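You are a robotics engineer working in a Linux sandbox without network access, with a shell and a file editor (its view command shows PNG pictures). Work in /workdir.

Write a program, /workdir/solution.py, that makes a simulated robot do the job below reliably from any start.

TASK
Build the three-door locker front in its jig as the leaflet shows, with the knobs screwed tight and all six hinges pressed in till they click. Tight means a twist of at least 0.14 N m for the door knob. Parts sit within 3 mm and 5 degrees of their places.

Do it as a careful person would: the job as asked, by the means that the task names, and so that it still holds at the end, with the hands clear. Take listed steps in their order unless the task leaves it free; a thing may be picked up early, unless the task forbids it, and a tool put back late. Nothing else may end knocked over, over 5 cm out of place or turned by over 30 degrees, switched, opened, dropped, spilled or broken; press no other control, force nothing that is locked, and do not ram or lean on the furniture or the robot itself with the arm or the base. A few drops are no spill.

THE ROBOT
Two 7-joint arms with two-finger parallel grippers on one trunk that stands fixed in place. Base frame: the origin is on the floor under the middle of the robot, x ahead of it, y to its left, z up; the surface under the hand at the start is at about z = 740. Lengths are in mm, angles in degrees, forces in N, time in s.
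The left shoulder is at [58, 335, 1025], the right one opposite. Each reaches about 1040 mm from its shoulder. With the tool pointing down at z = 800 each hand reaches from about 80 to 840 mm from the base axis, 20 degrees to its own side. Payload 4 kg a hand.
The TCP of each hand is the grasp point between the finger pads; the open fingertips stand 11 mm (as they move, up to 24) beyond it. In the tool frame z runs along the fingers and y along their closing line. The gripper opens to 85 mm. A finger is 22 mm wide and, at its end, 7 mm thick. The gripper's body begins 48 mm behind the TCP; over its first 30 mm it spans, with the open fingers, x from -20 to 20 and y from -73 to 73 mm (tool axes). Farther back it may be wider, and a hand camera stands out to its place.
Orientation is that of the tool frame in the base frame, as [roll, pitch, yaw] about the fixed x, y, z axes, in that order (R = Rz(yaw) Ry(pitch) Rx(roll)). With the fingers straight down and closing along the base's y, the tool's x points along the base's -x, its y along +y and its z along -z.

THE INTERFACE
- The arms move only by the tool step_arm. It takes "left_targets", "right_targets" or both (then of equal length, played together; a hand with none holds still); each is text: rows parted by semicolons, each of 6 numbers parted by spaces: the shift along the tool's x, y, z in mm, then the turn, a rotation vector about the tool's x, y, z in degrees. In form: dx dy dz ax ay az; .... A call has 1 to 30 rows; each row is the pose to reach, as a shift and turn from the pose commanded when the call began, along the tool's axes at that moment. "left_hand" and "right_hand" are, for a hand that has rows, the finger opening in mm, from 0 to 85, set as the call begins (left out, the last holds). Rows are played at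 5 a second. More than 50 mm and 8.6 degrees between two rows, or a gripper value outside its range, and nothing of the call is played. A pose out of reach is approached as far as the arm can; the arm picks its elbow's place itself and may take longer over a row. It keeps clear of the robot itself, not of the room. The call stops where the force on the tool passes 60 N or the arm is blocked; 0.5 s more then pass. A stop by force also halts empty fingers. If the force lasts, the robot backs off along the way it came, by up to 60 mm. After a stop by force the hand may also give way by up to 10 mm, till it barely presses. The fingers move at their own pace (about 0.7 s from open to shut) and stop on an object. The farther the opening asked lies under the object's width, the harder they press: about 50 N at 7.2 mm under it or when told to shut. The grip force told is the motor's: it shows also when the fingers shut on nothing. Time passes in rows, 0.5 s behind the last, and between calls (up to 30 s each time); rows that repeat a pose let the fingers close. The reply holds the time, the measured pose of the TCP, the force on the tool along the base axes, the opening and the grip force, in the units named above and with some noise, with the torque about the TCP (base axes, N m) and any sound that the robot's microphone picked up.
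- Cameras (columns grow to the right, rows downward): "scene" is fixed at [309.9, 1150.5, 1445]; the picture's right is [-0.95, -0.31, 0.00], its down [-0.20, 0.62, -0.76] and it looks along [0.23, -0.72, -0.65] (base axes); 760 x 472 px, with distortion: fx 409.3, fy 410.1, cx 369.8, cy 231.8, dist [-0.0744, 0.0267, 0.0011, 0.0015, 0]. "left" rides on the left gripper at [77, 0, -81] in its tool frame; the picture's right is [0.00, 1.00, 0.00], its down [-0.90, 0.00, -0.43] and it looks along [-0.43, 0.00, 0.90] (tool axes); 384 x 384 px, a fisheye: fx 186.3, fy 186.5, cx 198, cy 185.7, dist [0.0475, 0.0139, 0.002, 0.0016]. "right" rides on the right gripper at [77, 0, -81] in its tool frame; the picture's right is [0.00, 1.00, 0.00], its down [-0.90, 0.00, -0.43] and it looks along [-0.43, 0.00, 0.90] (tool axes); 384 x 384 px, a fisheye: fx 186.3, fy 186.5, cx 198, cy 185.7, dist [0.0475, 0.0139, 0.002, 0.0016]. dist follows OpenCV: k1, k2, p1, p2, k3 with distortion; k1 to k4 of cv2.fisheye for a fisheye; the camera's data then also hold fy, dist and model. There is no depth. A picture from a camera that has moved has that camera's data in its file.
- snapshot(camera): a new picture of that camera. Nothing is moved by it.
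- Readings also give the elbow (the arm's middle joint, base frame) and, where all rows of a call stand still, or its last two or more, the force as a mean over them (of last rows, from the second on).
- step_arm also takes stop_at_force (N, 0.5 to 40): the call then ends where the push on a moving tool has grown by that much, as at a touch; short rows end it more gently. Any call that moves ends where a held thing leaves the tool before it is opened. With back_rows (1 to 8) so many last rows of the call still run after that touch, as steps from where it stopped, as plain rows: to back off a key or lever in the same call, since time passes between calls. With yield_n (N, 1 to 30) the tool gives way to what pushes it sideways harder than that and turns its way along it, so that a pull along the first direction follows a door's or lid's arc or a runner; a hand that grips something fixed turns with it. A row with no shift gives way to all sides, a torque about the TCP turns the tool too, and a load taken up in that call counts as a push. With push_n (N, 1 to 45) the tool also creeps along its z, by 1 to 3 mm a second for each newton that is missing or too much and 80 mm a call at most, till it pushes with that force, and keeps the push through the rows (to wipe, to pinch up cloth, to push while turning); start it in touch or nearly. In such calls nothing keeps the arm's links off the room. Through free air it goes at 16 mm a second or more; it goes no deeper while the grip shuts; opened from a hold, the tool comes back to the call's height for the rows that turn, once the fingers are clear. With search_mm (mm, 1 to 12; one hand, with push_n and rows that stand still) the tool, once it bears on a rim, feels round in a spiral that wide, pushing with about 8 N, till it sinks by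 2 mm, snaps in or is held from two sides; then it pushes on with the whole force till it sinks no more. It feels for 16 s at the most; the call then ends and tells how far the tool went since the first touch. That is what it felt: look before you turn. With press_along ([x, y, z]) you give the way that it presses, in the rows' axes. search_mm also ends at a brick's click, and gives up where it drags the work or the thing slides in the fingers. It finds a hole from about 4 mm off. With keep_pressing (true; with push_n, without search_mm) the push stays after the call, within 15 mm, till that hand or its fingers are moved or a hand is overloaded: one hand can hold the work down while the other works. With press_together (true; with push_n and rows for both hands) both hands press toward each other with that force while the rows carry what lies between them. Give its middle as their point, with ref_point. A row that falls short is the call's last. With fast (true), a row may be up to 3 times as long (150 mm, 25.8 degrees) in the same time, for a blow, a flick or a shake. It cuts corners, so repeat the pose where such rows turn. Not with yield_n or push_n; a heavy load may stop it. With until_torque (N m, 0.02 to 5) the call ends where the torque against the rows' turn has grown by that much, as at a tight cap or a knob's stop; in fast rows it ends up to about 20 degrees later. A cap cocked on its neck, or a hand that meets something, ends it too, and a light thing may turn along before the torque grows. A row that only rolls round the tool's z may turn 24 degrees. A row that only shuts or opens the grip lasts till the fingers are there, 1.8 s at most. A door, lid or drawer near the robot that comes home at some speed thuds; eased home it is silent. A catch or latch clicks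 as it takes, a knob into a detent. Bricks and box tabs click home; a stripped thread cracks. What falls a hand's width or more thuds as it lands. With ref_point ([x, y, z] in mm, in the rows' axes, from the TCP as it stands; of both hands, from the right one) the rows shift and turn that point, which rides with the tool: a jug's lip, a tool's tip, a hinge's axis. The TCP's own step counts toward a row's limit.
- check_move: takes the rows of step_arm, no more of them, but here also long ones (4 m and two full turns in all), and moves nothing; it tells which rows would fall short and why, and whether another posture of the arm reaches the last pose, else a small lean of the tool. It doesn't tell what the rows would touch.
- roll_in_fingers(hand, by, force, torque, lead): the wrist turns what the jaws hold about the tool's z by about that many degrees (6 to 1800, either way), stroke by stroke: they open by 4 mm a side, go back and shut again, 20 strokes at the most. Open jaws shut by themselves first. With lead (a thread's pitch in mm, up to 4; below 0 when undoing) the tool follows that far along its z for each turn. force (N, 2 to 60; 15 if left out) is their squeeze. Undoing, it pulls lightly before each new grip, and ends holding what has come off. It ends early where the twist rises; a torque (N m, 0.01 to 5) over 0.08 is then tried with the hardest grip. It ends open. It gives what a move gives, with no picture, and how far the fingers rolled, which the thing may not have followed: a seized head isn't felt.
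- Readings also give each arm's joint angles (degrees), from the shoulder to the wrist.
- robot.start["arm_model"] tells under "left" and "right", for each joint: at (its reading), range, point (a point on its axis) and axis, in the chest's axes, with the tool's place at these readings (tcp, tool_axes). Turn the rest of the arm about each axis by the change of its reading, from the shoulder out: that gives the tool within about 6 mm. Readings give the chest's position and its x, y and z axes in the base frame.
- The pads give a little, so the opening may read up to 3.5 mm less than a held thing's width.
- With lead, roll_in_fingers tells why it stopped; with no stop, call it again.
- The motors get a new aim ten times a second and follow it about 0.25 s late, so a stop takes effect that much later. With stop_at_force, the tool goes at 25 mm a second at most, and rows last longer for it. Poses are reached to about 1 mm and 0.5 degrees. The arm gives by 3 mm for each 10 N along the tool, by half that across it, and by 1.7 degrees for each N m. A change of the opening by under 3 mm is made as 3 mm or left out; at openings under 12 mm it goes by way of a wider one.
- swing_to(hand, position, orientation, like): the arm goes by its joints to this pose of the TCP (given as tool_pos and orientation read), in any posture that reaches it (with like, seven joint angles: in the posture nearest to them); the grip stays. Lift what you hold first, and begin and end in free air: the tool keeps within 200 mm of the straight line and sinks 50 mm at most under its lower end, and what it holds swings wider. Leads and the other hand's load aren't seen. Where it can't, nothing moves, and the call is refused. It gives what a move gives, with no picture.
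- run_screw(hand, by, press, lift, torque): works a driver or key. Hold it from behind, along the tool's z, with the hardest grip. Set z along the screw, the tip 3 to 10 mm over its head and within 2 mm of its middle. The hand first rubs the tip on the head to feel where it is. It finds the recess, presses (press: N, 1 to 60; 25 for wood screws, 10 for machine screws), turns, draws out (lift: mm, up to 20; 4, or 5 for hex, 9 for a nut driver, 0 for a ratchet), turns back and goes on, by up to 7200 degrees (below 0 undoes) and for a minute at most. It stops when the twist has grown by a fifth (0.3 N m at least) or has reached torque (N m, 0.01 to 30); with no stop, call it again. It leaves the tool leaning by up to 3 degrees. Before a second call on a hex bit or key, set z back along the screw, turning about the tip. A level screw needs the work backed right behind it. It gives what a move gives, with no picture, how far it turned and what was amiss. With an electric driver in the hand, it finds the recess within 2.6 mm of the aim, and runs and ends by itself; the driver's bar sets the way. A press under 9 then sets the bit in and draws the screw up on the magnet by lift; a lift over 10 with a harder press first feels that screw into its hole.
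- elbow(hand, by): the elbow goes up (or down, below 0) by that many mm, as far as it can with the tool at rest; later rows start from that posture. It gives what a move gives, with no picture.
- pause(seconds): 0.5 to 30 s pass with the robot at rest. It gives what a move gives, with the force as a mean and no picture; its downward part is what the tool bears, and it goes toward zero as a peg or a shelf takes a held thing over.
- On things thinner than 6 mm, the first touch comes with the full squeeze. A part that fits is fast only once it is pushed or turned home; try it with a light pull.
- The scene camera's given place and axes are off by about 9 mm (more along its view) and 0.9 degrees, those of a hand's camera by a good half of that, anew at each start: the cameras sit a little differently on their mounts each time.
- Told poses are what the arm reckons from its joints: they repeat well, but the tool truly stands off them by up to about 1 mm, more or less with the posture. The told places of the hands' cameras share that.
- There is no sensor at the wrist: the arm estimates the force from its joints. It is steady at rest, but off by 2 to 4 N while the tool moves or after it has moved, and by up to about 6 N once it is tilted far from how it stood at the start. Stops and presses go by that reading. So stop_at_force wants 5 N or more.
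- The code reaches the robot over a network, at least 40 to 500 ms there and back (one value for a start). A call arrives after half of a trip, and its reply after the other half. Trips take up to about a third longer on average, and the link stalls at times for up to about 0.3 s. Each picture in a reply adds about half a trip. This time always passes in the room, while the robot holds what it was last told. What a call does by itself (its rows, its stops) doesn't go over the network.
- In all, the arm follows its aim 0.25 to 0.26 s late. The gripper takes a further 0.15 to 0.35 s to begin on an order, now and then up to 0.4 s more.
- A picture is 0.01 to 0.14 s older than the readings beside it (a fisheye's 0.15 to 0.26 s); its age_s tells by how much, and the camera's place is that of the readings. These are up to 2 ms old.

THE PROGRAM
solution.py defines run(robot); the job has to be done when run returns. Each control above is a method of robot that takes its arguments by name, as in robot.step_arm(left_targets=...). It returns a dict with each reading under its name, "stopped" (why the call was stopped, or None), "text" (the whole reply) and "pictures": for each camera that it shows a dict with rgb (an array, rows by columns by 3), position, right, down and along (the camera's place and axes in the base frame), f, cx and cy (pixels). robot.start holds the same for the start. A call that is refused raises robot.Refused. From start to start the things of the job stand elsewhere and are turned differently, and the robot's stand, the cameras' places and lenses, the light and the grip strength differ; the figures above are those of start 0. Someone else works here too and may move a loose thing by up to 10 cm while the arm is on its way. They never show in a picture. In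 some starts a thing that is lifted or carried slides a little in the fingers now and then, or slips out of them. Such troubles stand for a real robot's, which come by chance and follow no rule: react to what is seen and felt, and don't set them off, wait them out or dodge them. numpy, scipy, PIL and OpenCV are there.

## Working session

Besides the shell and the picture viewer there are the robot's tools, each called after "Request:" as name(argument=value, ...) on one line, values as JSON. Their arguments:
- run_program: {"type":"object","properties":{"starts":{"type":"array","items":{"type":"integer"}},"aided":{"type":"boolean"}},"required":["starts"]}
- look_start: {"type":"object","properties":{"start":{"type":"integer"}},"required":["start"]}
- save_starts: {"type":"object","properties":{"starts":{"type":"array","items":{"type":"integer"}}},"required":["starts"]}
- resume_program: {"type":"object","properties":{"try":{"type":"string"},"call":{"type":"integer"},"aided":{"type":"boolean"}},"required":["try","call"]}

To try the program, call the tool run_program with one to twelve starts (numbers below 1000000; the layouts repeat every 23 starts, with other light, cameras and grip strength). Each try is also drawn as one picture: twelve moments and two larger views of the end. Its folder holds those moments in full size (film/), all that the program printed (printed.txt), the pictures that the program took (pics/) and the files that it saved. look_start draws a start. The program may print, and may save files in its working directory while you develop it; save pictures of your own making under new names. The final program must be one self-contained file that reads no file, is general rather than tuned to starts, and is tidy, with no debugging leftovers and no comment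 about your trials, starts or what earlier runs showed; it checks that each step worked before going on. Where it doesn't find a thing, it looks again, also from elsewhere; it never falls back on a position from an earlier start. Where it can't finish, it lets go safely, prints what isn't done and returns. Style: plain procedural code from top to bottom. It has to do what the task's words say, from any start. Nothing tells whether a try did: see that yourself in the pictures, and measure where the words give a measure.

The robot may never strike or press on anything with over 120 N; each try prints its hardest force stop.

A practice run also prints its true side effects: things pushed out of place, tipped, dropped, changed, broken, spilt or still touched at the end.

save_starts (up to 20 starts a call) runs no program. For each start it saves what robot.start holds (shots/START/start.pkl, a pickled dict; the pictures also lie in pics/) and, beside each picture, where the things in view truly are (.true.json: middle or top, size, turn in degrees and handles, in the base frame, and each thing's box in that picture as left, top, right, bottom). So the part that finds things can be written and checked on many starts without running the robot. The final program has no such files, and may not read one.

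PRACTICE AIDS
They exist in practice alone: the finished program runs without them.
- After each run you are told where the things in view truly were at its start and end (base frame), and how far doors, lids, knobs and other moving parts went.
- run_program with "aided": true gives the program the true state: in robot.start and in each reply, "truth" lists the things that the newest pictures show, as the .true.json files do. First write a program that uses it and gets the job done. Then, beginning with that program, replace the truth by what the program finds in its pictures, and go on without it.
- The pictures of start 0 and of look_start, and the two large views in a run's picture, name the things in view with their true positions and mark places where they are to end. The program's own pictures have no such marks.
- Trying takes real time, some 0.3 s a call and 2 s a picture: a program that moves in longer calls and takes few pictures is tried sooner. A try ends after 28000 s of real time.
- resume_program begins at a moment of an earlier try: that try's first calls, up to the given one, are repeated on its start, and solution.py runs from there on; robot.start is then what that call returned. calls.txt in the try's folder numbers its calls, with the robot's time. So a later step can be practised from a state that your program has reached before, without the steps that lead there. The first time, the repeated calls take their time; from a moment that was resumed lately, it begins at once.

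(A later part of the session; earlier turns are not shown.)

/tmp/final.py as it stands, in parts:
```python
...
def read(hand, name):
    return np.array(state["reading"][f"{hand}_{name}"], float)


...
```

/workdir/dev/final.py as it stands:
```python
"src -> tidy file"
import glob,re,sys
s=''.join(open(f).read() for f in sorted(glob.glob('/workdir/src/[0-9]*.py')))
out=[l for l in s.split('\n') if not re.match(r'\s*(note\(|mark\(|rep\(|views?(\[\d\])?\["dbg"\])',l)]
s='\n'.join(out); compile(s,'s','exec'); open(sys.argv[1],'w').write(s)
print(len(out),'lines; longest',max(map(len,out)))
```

Request:
run_program(starts=[692,2,697,700,13,17,18,8])

```text
start 692: the program ran to its end; ended at 150 s after 77 calls; force stops 0; side effects: none; picture: runs/035_start692/film.png
truly, at the start (base frame, mm): plain rail middle [366.0, 325.0, 749.0], turned -90.0 degrees; drilled rail middle [436.0, 332.0, 749.0], turned -88.0 degrees; stile middle [889.0, 758.0, 749.0], turned -13.0 degrees; stile middle [764.0, 469.0, 749.0], turned 4.0 degrees; stile middle [753.0, 195.0, 749.0], turned 4.0 degrees; stile middle [815.0, -112.0, 749.0], turned -174.0 degrees; locker door middle [430.0, 788.0, 777.0], turned -88.0 degrees; locker door middle [620.0, 788.0, 777.0], turned -93.0 degrees; locker door middle [590.0, -168.0, 777.0], turned -88.0 degrees; door knob middle [746.0, -81.0, 753.0], turned -105.0 degrees; door knob middle [723.0, -167.0, 753.0], turned -94.0 degrees; door knob middle [718.0, -273.0, 753.0], turned -101.0 degrees; knock-in hinge middle [375.0, -106.0, 755.0], turned -90.0 degrees; knock-in hinge middle [375.0, -168.0, 755.0], turned -90.0 degrees; knock-in hinge middle [375.0, -230.0, 755.0], turned -90.0 degrees; knock-in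 hinge middle [449.0, -106.0, 755.0], turned -90.0 degrees
truly, at the end (base frame, mm): plain rail middle [366.0, 325.0, 749.0], turned -90.0 degrees; drilled rail middle [436.0, 332.0, 749.0], turned -88.0 degrees; stile middle [782.0, 818.0, 749.0], turned -54.0 degrees; stile middle [764.0, 469.0, 749.0], turned 4.0 degrees; stile middle [753.0, 195.0, 749.0], turned 4.0 degrees; stile middle [815.0, -112.0, 749.0], turned -174.0 degrees; locker door middle [430.0, 788.0, 777.0], turned -88.0 degrees; locker door middle [620.0, 788.0, 777.0], turned -93.0 degrees; locker door middle [590.0, -168.0, 777.0], turned -88.0 degrees; door knob middle [746.0, -81.0, 753.0], turned -105.0 degrees; door knob middle [723.0, -167.0, 753.0], turned -94.0 degrees; door knob middle [718.0, -273.0, 753.0], turned -101.0 degrees; knock-in hinge middle [375.0, -106.0, 755.0], turned -90.0 degrees; knock-in hinge middle [375.0, -168.0, 755.0], turned -90.0 degrees; knock-in hinge middle [375.0, -230.0, 755.0], turned -90.0 degrees; knock-in hinge middle [449.0, -106.0, 755.0], turned -90.0 degrees
planned c35 y[  4. -60.] want [-46.  10. -24.] got [-54.  12. -16.] dz -0.3
y0 c43 y[ 1. -4.] want [-72.   2.  -0.] got [-68.   5. -25.] dz -0.4

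start 2: the program ran to its end; ended at 150 s after 76 calls; force stops 0; side effects: none; picture: runs/035_start2/film.png
truly, at the start (base frame, mm): plain rail middle [366.0, 325.0, 749.0], turned -90.0 degrees; drilled rail middle [436.0, 331.0, 749.0], turned -88.0 degrees; stile middle [890.0, 757.0, 749.0], turned -13.0 degrees; stile middle [764.0, 468.0, 749.0], turned 4.0 degrees; stile middle [753.0, 194.0, 749.0], turned 4.0 degrees; stile middle [815.0, -112.0, 749.0], turned -174.0 degrees; locker door middle [430.0, 788.0, 777.0], turned -88.0 degrees; locker door middle [620.0, 788.0, 777.0], turned -93.0 degrees; locker door middle [590.0, -168.0, 777.0], turned -88.0 degrees; door knob middle [746.0, -82.0, 753.0], turned -105.0 degrees; door knob middle [723.0, -167.0, 753.0], turned -94.0 degrees; door knob middle [717.0, -273.0, 753.0], turned -101.0 degrees; knock-in hinge middle [375.0, -106.0, 755.0], turned -90.0 degrees; knock-in hinge middle [375.0, -168.0, 755.0], turned -90.0 degrees; knock-in hinge middle [375.0, -230.0, 755.0], turned -90.0 degrees; knock-in hinge middle [449.0, -106.0, 755.0], turned -90.0 degrees
truly, at the end (base frame, mm): plain rail middle [366.0, 325.0, 749.0], turned -90.0 degrees; drilled rail middle [436.0, 331.0, 749.0], turned -88.0 degrees; stile middle [781.0, 800.0, 749.0], turned -53.0 degrees; stile middle [764.0, 468.0, 749.0], turned 4.0 degrees; stile middle [815.0, -112.0, 749.0], turned -174.0 degrees; locker door middle [430.0, 788.0, 777.0], turned -88.0 degrees; locker door middle [620.0, 788.0, 777.0], turned -93.0 degrees; locker door middle [590.0, -168.0, 777.0], turned -88.0 degrees; door knob middle [746.0, -82.0, 753.0], turned -105.0 degrees; door knob middle [723.0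, -167.0, 753.0], turned -94.0 degrees; door knob middle [717.0, -273.0, 753.0], turned -101.0 degrees; knock-in hinge middle [375.0, -106.0, 755.0], turned -90.0 degrees; knock-in hinge middle [375.0, -168.0, 755.0], turned -90.0 degrees; knock-in hinge middle [375.0, -230.0, 755.0], turned -90.0 degrees; knock-in hinge middle [449.0, -106.0, 755.0], turned -90.0 degrees; knock-in hinge middle [449.0, -168.0, 755.0], turned -90.0 degrees
planned c43 y[  1. -62.] want [-46.  10. -24.] got [-48.  11. -20.] dz -0.1
y0 c44 y[ 0. -7.] want [-68. -22.  -0.] got [-66. -18. -20.] dz -0.3

start 697: the program ran to its end; ended at 170 s after 85 calls; force stops 0; side effects: none; picture: runs/035_start697/film.png
truly, at the start (base frame, mm): plain rail middle [358.0, 260.0, 749.0], turned -90.0 degrees; drilled rail middle [438.0, 273.0, 749.0], turned 92.0 degrees; stile middle [816.0, 640.0, 749.0], turned 21.0 degrees; stile middle [753.0, 399.0, 749.0], turned -179.0 degrees; stile middle [747.0, 60.0, 749.0], turned 0.0 degrees; stile middle [838.0, -189.0, 749.0], turned 35.0 degrees; locker door middle [430.0, 738.0, 777.0], turned -88.0 degrees; locker door middle [620.0, 738.0, 777.0], turned -93.0 degrees; locker door middle [590.0, -218.0, 777.0], turned -88.0 degrees; door knob middle [707.0, -149.0, 753.0], turned -89.0 degrees; door knob middle [719.0, -213.0, 753.0], turned -92.0 degrees; door knob middle [710.0, -311.0, 753.0], turned -66.0 degrees; knock-in hinge middle [375.0, -156.0, 755.0], turned -90.0 degrees; knock-in hinge middle [375.0, -218.0, 755.0], turned -90.0 degrees; knock-in hinge middle [375.0, -280.0, 755.0], turned -90.0 degrees; knock-in hinge middle [449.0, -156.0, 755.0], turned -90.0 degrees
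truly, at the end (base frame, mm): plain rail middle [358.0, 260.0, 749.0], turned -90.0 degrees; drilled rail middle [438.0, 273.0, 749.0], turned 92.0 degrees; stile middle [760.0, 632.0, 749.0], turned -1.0 degrees; stile middle [753.0, 399.0, 749.0], turned -179.0 degrees; stile middle [747.0, 60.0, 749.0], turned 0.0 degrees; stile middle [806.0, -251.0, 749.0], turned 45.0 degrees; locker door middle [430.0, 738.0, 777.0], turned -88.0 degrees; locker door middle [620.0, 738.0, 777.0], turned -93.0 degrees; locker door middle [590.0, -218.0, 777.0], turned -88.0 degrees; door knob middle [707.0, -149.0, 753.0], turned -89.0 degrees; door knob middle [719.0, -213.0, 753.0], turned -92.0 degrees; door knob middle [710.0, -311.0, 753.0], turned -66.0 degrees; knock-in hinge middle [375.0, -156.0, 755.0], turned -90.0 degrees; knock-in hinge middle [375.0, -218.0, 755.0], turned -90.0 degrees; knock-in hinge middle [375.0, -280.0, 755.0], turned -90.0 degrees; knock-in hinge middle [449.0, -156.0, 755.0], turned -90.0 degrees
planned c26 y[  8. -58.] want [-51.  13. -27.] got [-56.  12. -22.] dz -0.2
y0 c26 y[ 8. -0.] want [-64. -31.   0.] got [-61. -33.  10.] dz -0.5

start 700: the program ran to its end; ended at 204 s after 108 calls; force stops 0; side effects: none; picture: runs/035_start700/film.png
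truly, at the start (base frame, mm): plain rail middle [364.0, 312.0, 749.0], turned -89.0 degrees; drilled rail middle [448.0, 310.0, 749.0], turned -90.0 degrees; stile middle [882.0, 662.0, 749.0], turned -90.0 degrees; stile middle [750.0, 430.0, 749.0], turned 3.0 degrees; stile middle [791.0, 146.0, 749.0], turned 2.0 degrees; stile middle [881.0, -115.0, 749.0], turned -171.0 degrees; locker door middle [430.0, 788.0, 777.0], turned -88.0 degrees; locker door middle [620.0, 788.0, 777.0], turned -93.0 degrees; locker door middle [590.0, -168.0, 777.0], turned -88.0 degrees; door knob middle [597.0, -56.0, 753.0], turned -88.0 degrees; door knob middle [738.0, -61.0, 753.0], turned -71.0 degrees; door knob middle [727.0, -158.0, 753.0], turned -102.0 degrees; knock-in hinge middle [375.0, -106.0, 755.0], turned -90.0 degrees; knock-in hinge middle [375.0, -168.0, 755.0], turned -90.0 degrees; knock-in hinge middle [375.0, -230.0, 755.0], turned -90.0 degrees; knock-in hinge middle [449.0, -106.0, 755.0], turned -90.0 degrees
truly, at the end (base frame, mm): plain rail middle [364.0, 312.0, 749.0], turned -89.0 degrees; drilled rail middle [448.0, 310.0, 749.0], turned -90.0 degrees; stile middle [853.0, 596.0, 749.0], turned -55.0 degrees; stile middle [760.0, 428.0, 749.0], turned 11.0 degrees; stile middle [791.0, 146.0, 749.0], turned 2.0 degrees; stile middle [824.0, -109.0, 749.0], turned 168.0 degrees; locker door middle [430.0, 788.0, 777.0], turned -88.0 degrees; locker door middle [620.0, 788.0, 777.0], turned -93.0 degrees; locker door middle [590.0, -168.0, 777.0], turned -88.0 degrees; door knob middle [597.0, -56.0, 753.0], turned -88.0 degrees; door knob middle [738.0, -61.0, 753.0], turned -71.0 degrees; door knob middle [727.0, -158.0, 753.0], turned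 -102.0 degrees; knock-in hinge middle [375.0, -106.0, 755.0], turned -90.0 degrees; knock-in hinge middle [375.0, -168.0, 755.0], turned -90.0 degrees; knock-in hinge middle [375.0, -230.0, 755.0], turned -90.0 degrees; knock-in hinge middle [449.0, -106.0, 755.0], turned -90.0 degrees
planned c26 y[  8. -58.] want [-50.  12. -27.] got [-57.  14. -21.] dz -0.1
y0 c36 y[-2. -4.] want [ 68. -19.   0.] got [ 68. -17.  17.] dz -0.2
y0 c44 y[ 0. -7.] want [-72.   3.  -0.] got [-70.   5.  -6.] dz -0.4
y0 c36 y[-2. -4.] want [ 71. -13.   0.] got [67. -8. 25.] dz -0.1

start 13: the program ran to its end; ended at 117 s after 61 calls; force stops 0; side effects: none; picture: runs/035_start13/film.png
truly, at the start (base frame, mm): plain rail middle [364.0, 281.0, 749.0], turned -89.0 degrees; drilled rail middle [432.0, 277.0, 749.0], turned -89.0 degrees; stile middle [820.0, 697.0, 749.0], turned -156.0 degrees; stile middle [772.0, 441.0, 749.0], turned -10.0 degrees; stile middle [766.0, 175.0, 749.0], turned -3.0 degrees; stile middle [815.0, -262.0, 749.0], turned 172.0 degrees; locker door middle [430.0, 738.0, 777.0], turned -88.0 degrees; locker door middle [620.0, 738.0, 777.0], turned -93.0 degrees; locker door middle [590.0, -218.0, 777.0], turned -88.0 degrees; door knob middle [840.0, -62.0, 753.0], turned 179.0 degrees; door knob middle [728.0, -156.0, 753.0], turned -90.0 degrees; door knob middle [670.0, -335.0, 753.0], turned -85.0 degrees; knock-in hinge middle [375.0, -156.0, 755.0], turned -90.0 degrees; knock-in hinge middle [375.0, -218.0, 755.0], turned -90.0 degrees; knock-in hinge middle [375.0, -280.0, 755.0], turned -90.0 degrees; knock-in hinge middle [449.0, -156.0, 755.0], turned -90.0 degrees
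truly, at the end (base frame, mm): plain rail middle [364.0, 281.0, 749.0], turned -89.0 degrees; drilled rail middle [432.0, 277.0, 749.0], turned -89.0 degrees; stile middle [763.0, 687.0, 749.0], turned -178.0 degrees; stile middle [772.0, 441.0, 749.0], turned -10.0 degrees; stile middle [766.0, 175.0, 749.0], turned -3.0 degrees; stile middle [815.0, -262.0, 749.0], turned 172.0 degrees; locker door middle [430.0, 738.0, 777.0], turned -88.0 degrees; locker door middle [620.0, 738.0, 777.0], turned -93.0 degrees; locker door middle [590.0, -218.0, 777.0], turned -88.0 degrees; door knob middle [840.0, -62.0, 753.0], turned 179.0 degrees; door knob middle [728.0, -156.0, 753.0], turned -90.0 degrees; door knob middle [670.0, -335.0, 753.0], turned -85.0 degrees; knock-in hinge middle [375.0, -156.0, 755.0], turned -90.0 degrees; knock-in hinge middle [375.0, -218.0, 755.0], turned -90.0 degrees; knock-in hinge middle [375.0, -280.0, 755.0], turned -90.0 degrees; knock-in hinge middle [449.0, -156.0, 755.0], turned -90.0 degrees
planned c26 y[  8. -58.] want [-50.  12. -27.] got [-55.  14. -21.] dz -0.1

start 17: the program ran to its end; ended at 291 s after 123 calls; force stops 0; side effects: none; picture: runs/035_start17/film.png
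truly, at the start (base frame, mm): plain rail middle [419.0, 185.0, 749.0], turned -90.0 degrees; drilled rail middle [491.0, 120.0, 749.0], turned -88.0 degrees; stile middle [890.0, 539.0, 749.0], turned -74.0 degrees; stile middle [855.0, 335.0, 749.0], turned -2.0 degrees; stile middle [973.0, -185.0, 749.0], turned -8.0 degrees; stile middle [845.0, -199.0, 749.0], turned 13.0 degrees; locker door middle [480.0, 638.0, 777.0], turned -88.0 degrees; locker door middle [670.0, 638.0, 777.0], turned -93.0 degrees; locker door middle [640.0, -318.0, 777.0], turned -88.0 degrees; door knob middle [750.0, -245.0, 753.0], turned 21.0 degrees; door knob middle [766.0, -324.0, 753.0], turned -94.0 degrees; door knob middle [734.0, -434.0, 753.0], turned -86.0 degrees; knock-in hinge middle [425.0, -256.0, 755.0], turned -90.0 degrees; knock-in hinge middle [425.0, -318.0, 755.0], turned -90.0 degrees; knock-in hinge middle [425.0, -380.0, 755.0], turned -90.0 degrees; knock-in hinge middle [499.0, -256.0, 755.0], turned -90.0 degrees
truly, at the end (base frame, mm): plain rail middle [419.0, 185.0, 749.0], turned -90.0 degrees; drilled rail middle [491.0, 120.0, 749.0], turned -88.0 degrees; stile middle [855.0, 550.0, 749.0], turned -114.0 degrees; stile middle [829.0, 336.0, 749.0], turned -10.0 degrees; stile middle [922.0, -164.0, 749.0], turned -32.0 degrees; stile middle [816.0, -202.0, 749.0], turned 0.0 degrees; locker door middle [480.0, 638.0, 777.0], turned -88.0 degrees; locker door middle [670.0, 638.0, 777.0], turned -93.0 degrees; locker door middle [640.0, -318.0, 777.0], turned -88.0 degrees; door knob middle [750.0, -245.0, 753.0], turned 21.0 degrees; door knob middle [766.0, -324.0, 753.0], turned -94.0 degrees; door knob middle [734.0, -434.0, 753.0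], turned -86.0 degrees; knock-in hinge middle [425.0, -256.0, 755.0], turned -90.0 degrees; knock-in hinge middle [425.0, -318.0, 755.0], turned -90.0 degrees; knock-in hinge middle [425.0, -380.0, 755.0], turned -90.0 degrees; knock-in hinge middle [499.0, -256.0, 755.0], turned -90.0 degrees
planned c18 y[ 12. -58.] want [-28.   4. -15.] got [-29.   3. -13.] dz -0.1
planned c42 y[  1. -58.] want [-50.  12. -27.] got [-54.  13. -23.] dz -0.3
planned c18 y[ 12. -58.] want [-23.   2. -12.] got [-26.   0.  -8.] dz -0.1
y0 c44 y[ 0. -7.] want [-72.   1.   0.] got [-69.   5. -22.] dz 0.1
y-58 c44 y[  0. -51.] want [-51.  12. -27.] got [-59.  14. -18.] dz -0.3

start 18: the program ran to its end; ended at 153 s after 76 calls; force stops 0; side effects: none; picture: runs/035_start18/film.png
truly, at the start (base frame, mm): plain rail middle [300.0, 299.0, 749.0], turned -88.0 degrees; drilled rail middle [396.0, 241.0, 749.0], turned -90.0 degrees; stile middle [855.0, 659.0, 749.0], turned 18.0 degrees; stile middle [749.0, 379.0, 749.0], turned -6.0 degrees; stile middle [724.0, 107.0, 749.0], turned 2.0 degrees; stile middle [729.0, -210.0, 749.0], turned -175.0 degrees; locker door middle [380.0, 738.0, 777.0], turned -88.0 degrees; locker door middle [570.0, 738.0, 777.0], turned -93.0 degrees; locker door middle [540.0, -218.0, 777.0], turned -88.0 degrees; door knob middle [661.0, -154.0, 753.0], turned -76.0 degrees; door knob middle [651.0, -208.0, 753.0], turned -89.0 degrees; door knob middle [662.0, -271.0, 753.0], turned -156.0 degrees; knock-in hinge middle [325.0, -156.0, 755.0], turned -90.0 degrees; knock-in hinge middle [325.0, -218.0, 755.0], turned -90.0 degrees; knock-in hinge middle [325.0, -280.0, 755.0], turned -90.0 degrees; knock-in hinge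 middle [399.0, -156.0, 755.0], turned -90.0 degrees
truly, at the end (base frame, mm): plain rail middle [300.0, 299.0, 749.0], turned -88.0 degrees; drilled rail middle [396.0, 241.0, 749.0], turned -90.0 degrees; stile middle [721.0, 674.0, 749.0], turned -2.0 degrees; stile middle [749.0, 379.0, 749.0], turned -6.0 degrees; stile middle [724.0, 107.0, 749.0], turned 2.0 degrees; stile middle [729.0, -210.0, 749.0], turned -175.0 degrees; locker door middle [380.0, 738.0, 777.0], turned -88.0 degrees; locker door middle [570.0, 738.0, 777.0], turned -93.0 degrees; locker door middle [540.0, -218.0, 777.0], turned -88.0 degrees; door knob middle [661.0, -154.0, 753.0], turned -76.0 degrees; door knob middle [651.0, -208.0, 753.0], turned -89.0 degrees; door knob middle [662.0, -271.0, 753.0], turned -156.0 degrees; knock-in hinge middle [325.0, -156.0, 755.0], turned -90.0 degrees; knock-in hinge middle [325.0, -218.0, 755.0], turned -90.0 degrees; knock-in hinge middle [325.0, -280.0, 755.0], turned -90.0 degrees; knock-in hinge middle [399.0, -156.0, 755.0], turned -90.0 degrees
planned c34 y[  5. -58.] want [-56.  15. -30.] got [-63.  17. -22.] dz -0.3
y0 c26 y[ 8. -0.] want [-71.  13.  -0.] got [-70.  11.   2.] dz 0.

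start 8: the program ran to its end; ended at 174 s after 88 calls; force stops 0; side effects: none; picture: runs/035_start8/film.png
truly, at the start (base frame, mm): plain rail middle [302.0, 331.0, 749.0], turned 87.0 degrees; drilled rail middle [398.0, 309.0, 749.0], turned -90.0 degrees; stile middle [792.0, 738.0, 749.0], turned 19.0 degrees; stile middle [705.0, 454.0, 749.0], turned 6.0 degrees; stile middle [726.0, 210.0, 749.0], turned -3.0 degrees; stile middle [773.0, -134.0, 749.0], turned 29.0 degrees; locker door middle [380.0, 788.0, 777.0], turned -88.0 degrees; locker door middle [570.0, 788.0, 777.0], turned -93.0 degrees; locker door middle [540.0, -168.0, 777.0], turned -88.0 degrees; door knob middle [660.0, -85.0, 753.0], turned 72.0 degrees; door knob middle [656.0, -157.0, 753.0], turned -144.0 degrees; door knob middle [669.0, -274.0, 753.0], turned -113.0 degrees; knock-in hinge middle [325.0, -106.0, 755.0], turned -90.0 degrees; knock-in hinge middle [325.0, -168.0, 755.0], turned -90.0 degrees; knock-in hinge middle [325.0, -230.0, 755.0], turned -90.0 degrees; knock-in hinge middle [399.0, -106.0, 755.0], turned -90.0 degrees
truly, at the end (base frame, mm): plain rail middle [302.0, 331.0, 749.0], turned 87.0 degrees; drilled rail middle [398.0, 309.0, 749.0], turned -90.0 degrees; stile middle [734.0, 733.0, 749.0], turned 0.0 degrees; stile middle [705.0, 454.0, 749.0], turned 6.0 degrees; stile middle [726.0, 210.0, 749.0], turned -3.0 degrees; stile middle [845.0, -122.0, 749.0], turned 22.0 degrees; locker door middle [380.0, 788.0, 777.0], turned -88.0 degrees; locker door middle [570.0, 788.0, 777.0], turned -93.0 degrees; locker door middle [540.0, -168.0, 777.0], turned -88.0 degrees; door knob middle [660.0, -85.0, 753.0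], turned 72.0 degrees; door knob middle [656.0, -157.0, 753.0], turned -144.0 degrees; door knob middle [669.0, -274.0, 753.0], turned -113.0 degrees; knock-in hinge middle [325.0, -106.0, 755.0], turned -90.0 degrees; knock-in hinge middle [325.0, -168.0, 755.0], turned -90.0 degrees; knock-in hinge middle [325.0, -230.0, 755.0], turned -90.0 degrees; knock-in hinge middle [399.0, -106.0, 755.0], turned -90.0 degrees
planned c26 y[  8. -58.] want [-51.  12. -27.] got [-57.  14. -20.] dz -0.3
trouble the fingertips missed a stile
trouble a stile is not where it was
trouble a stile is not where it was
trouble a stile is not where it was
```

```bash
cd /workdir && python3 dev/final.py /workdir/solution.py && python3 dev/unused.py solution.py; wc solution.py; awk 'length>120' solution.py | wc -l; python3 -c "import ast;ast.parse(open('solution.py').read())"; diff runs/033_start690/solution.py solution.py
```

```text
1782 lines; longest 120
unused global run
undefined set()
 1781 11011 84030 solution.py
0
914,916c914,923
<     """Ways to set the shut fingertips on top of a part, this far along it."""
<     return [make_grip((0, y), SHAPES[kind]["rise"], (yaw, pitch), (0, 0, 0), pitch + abs(wrap(yaw, 180)) / 30)
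<             for yaw in range(0, 360, 30) for pitch in (0, 5, 10, 18, 26, 34, 42, 48)]
---
>     """Ways to set the shut fingertips on top of a part, this far along it.
> 
>     On a stile, leaning fingertips bear near the farther edge, so that a drag does not roll it over.
>     """
>     presses = []
>     for yaw, pitch in product(range(0, 360, 30), (0, 5, 10, 18, 26, 34, 42, 48, 54)):
>         ahead = -heading(yaw) * np.add((9, 0), 11 * heading(pitch)[0]) * (kind == "stile" and pitch > 0)
>         cost = pitch + abs(wrap(yaw, 180)) / 30
>         presses.append(make_grip(ahead + (0, y), SHAPES[kind]["rise"], (yaw, pitch), (0, 0, 0), cost))
>     return presses
953c960
< PRESSES = {kind: by_cost(presses_of(kind)) for kind in SHAPES}
---
> HINGE_PRESSES = by_cost(presses_of("hinge"))
1083c1090
<         yield 85 * end, [pose @ pivot @ level(0, 0, 0, side * angle) @ inv(pivot) for angle in range(3, 76, 3)], 0
---
>         yield 58 * end, [pose @ pivot @ level(0, 0, 0, side * angle) @ inv(pivot) for angle in range(3, 76, 3)], 0
1643c1650
<     presses = islice(workable(part, part["pose"], PRESSES["hinge"]), 12)
---
>     presses = islice(workable(part, part["pose"], HINGE_PRESSES), 12)
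```

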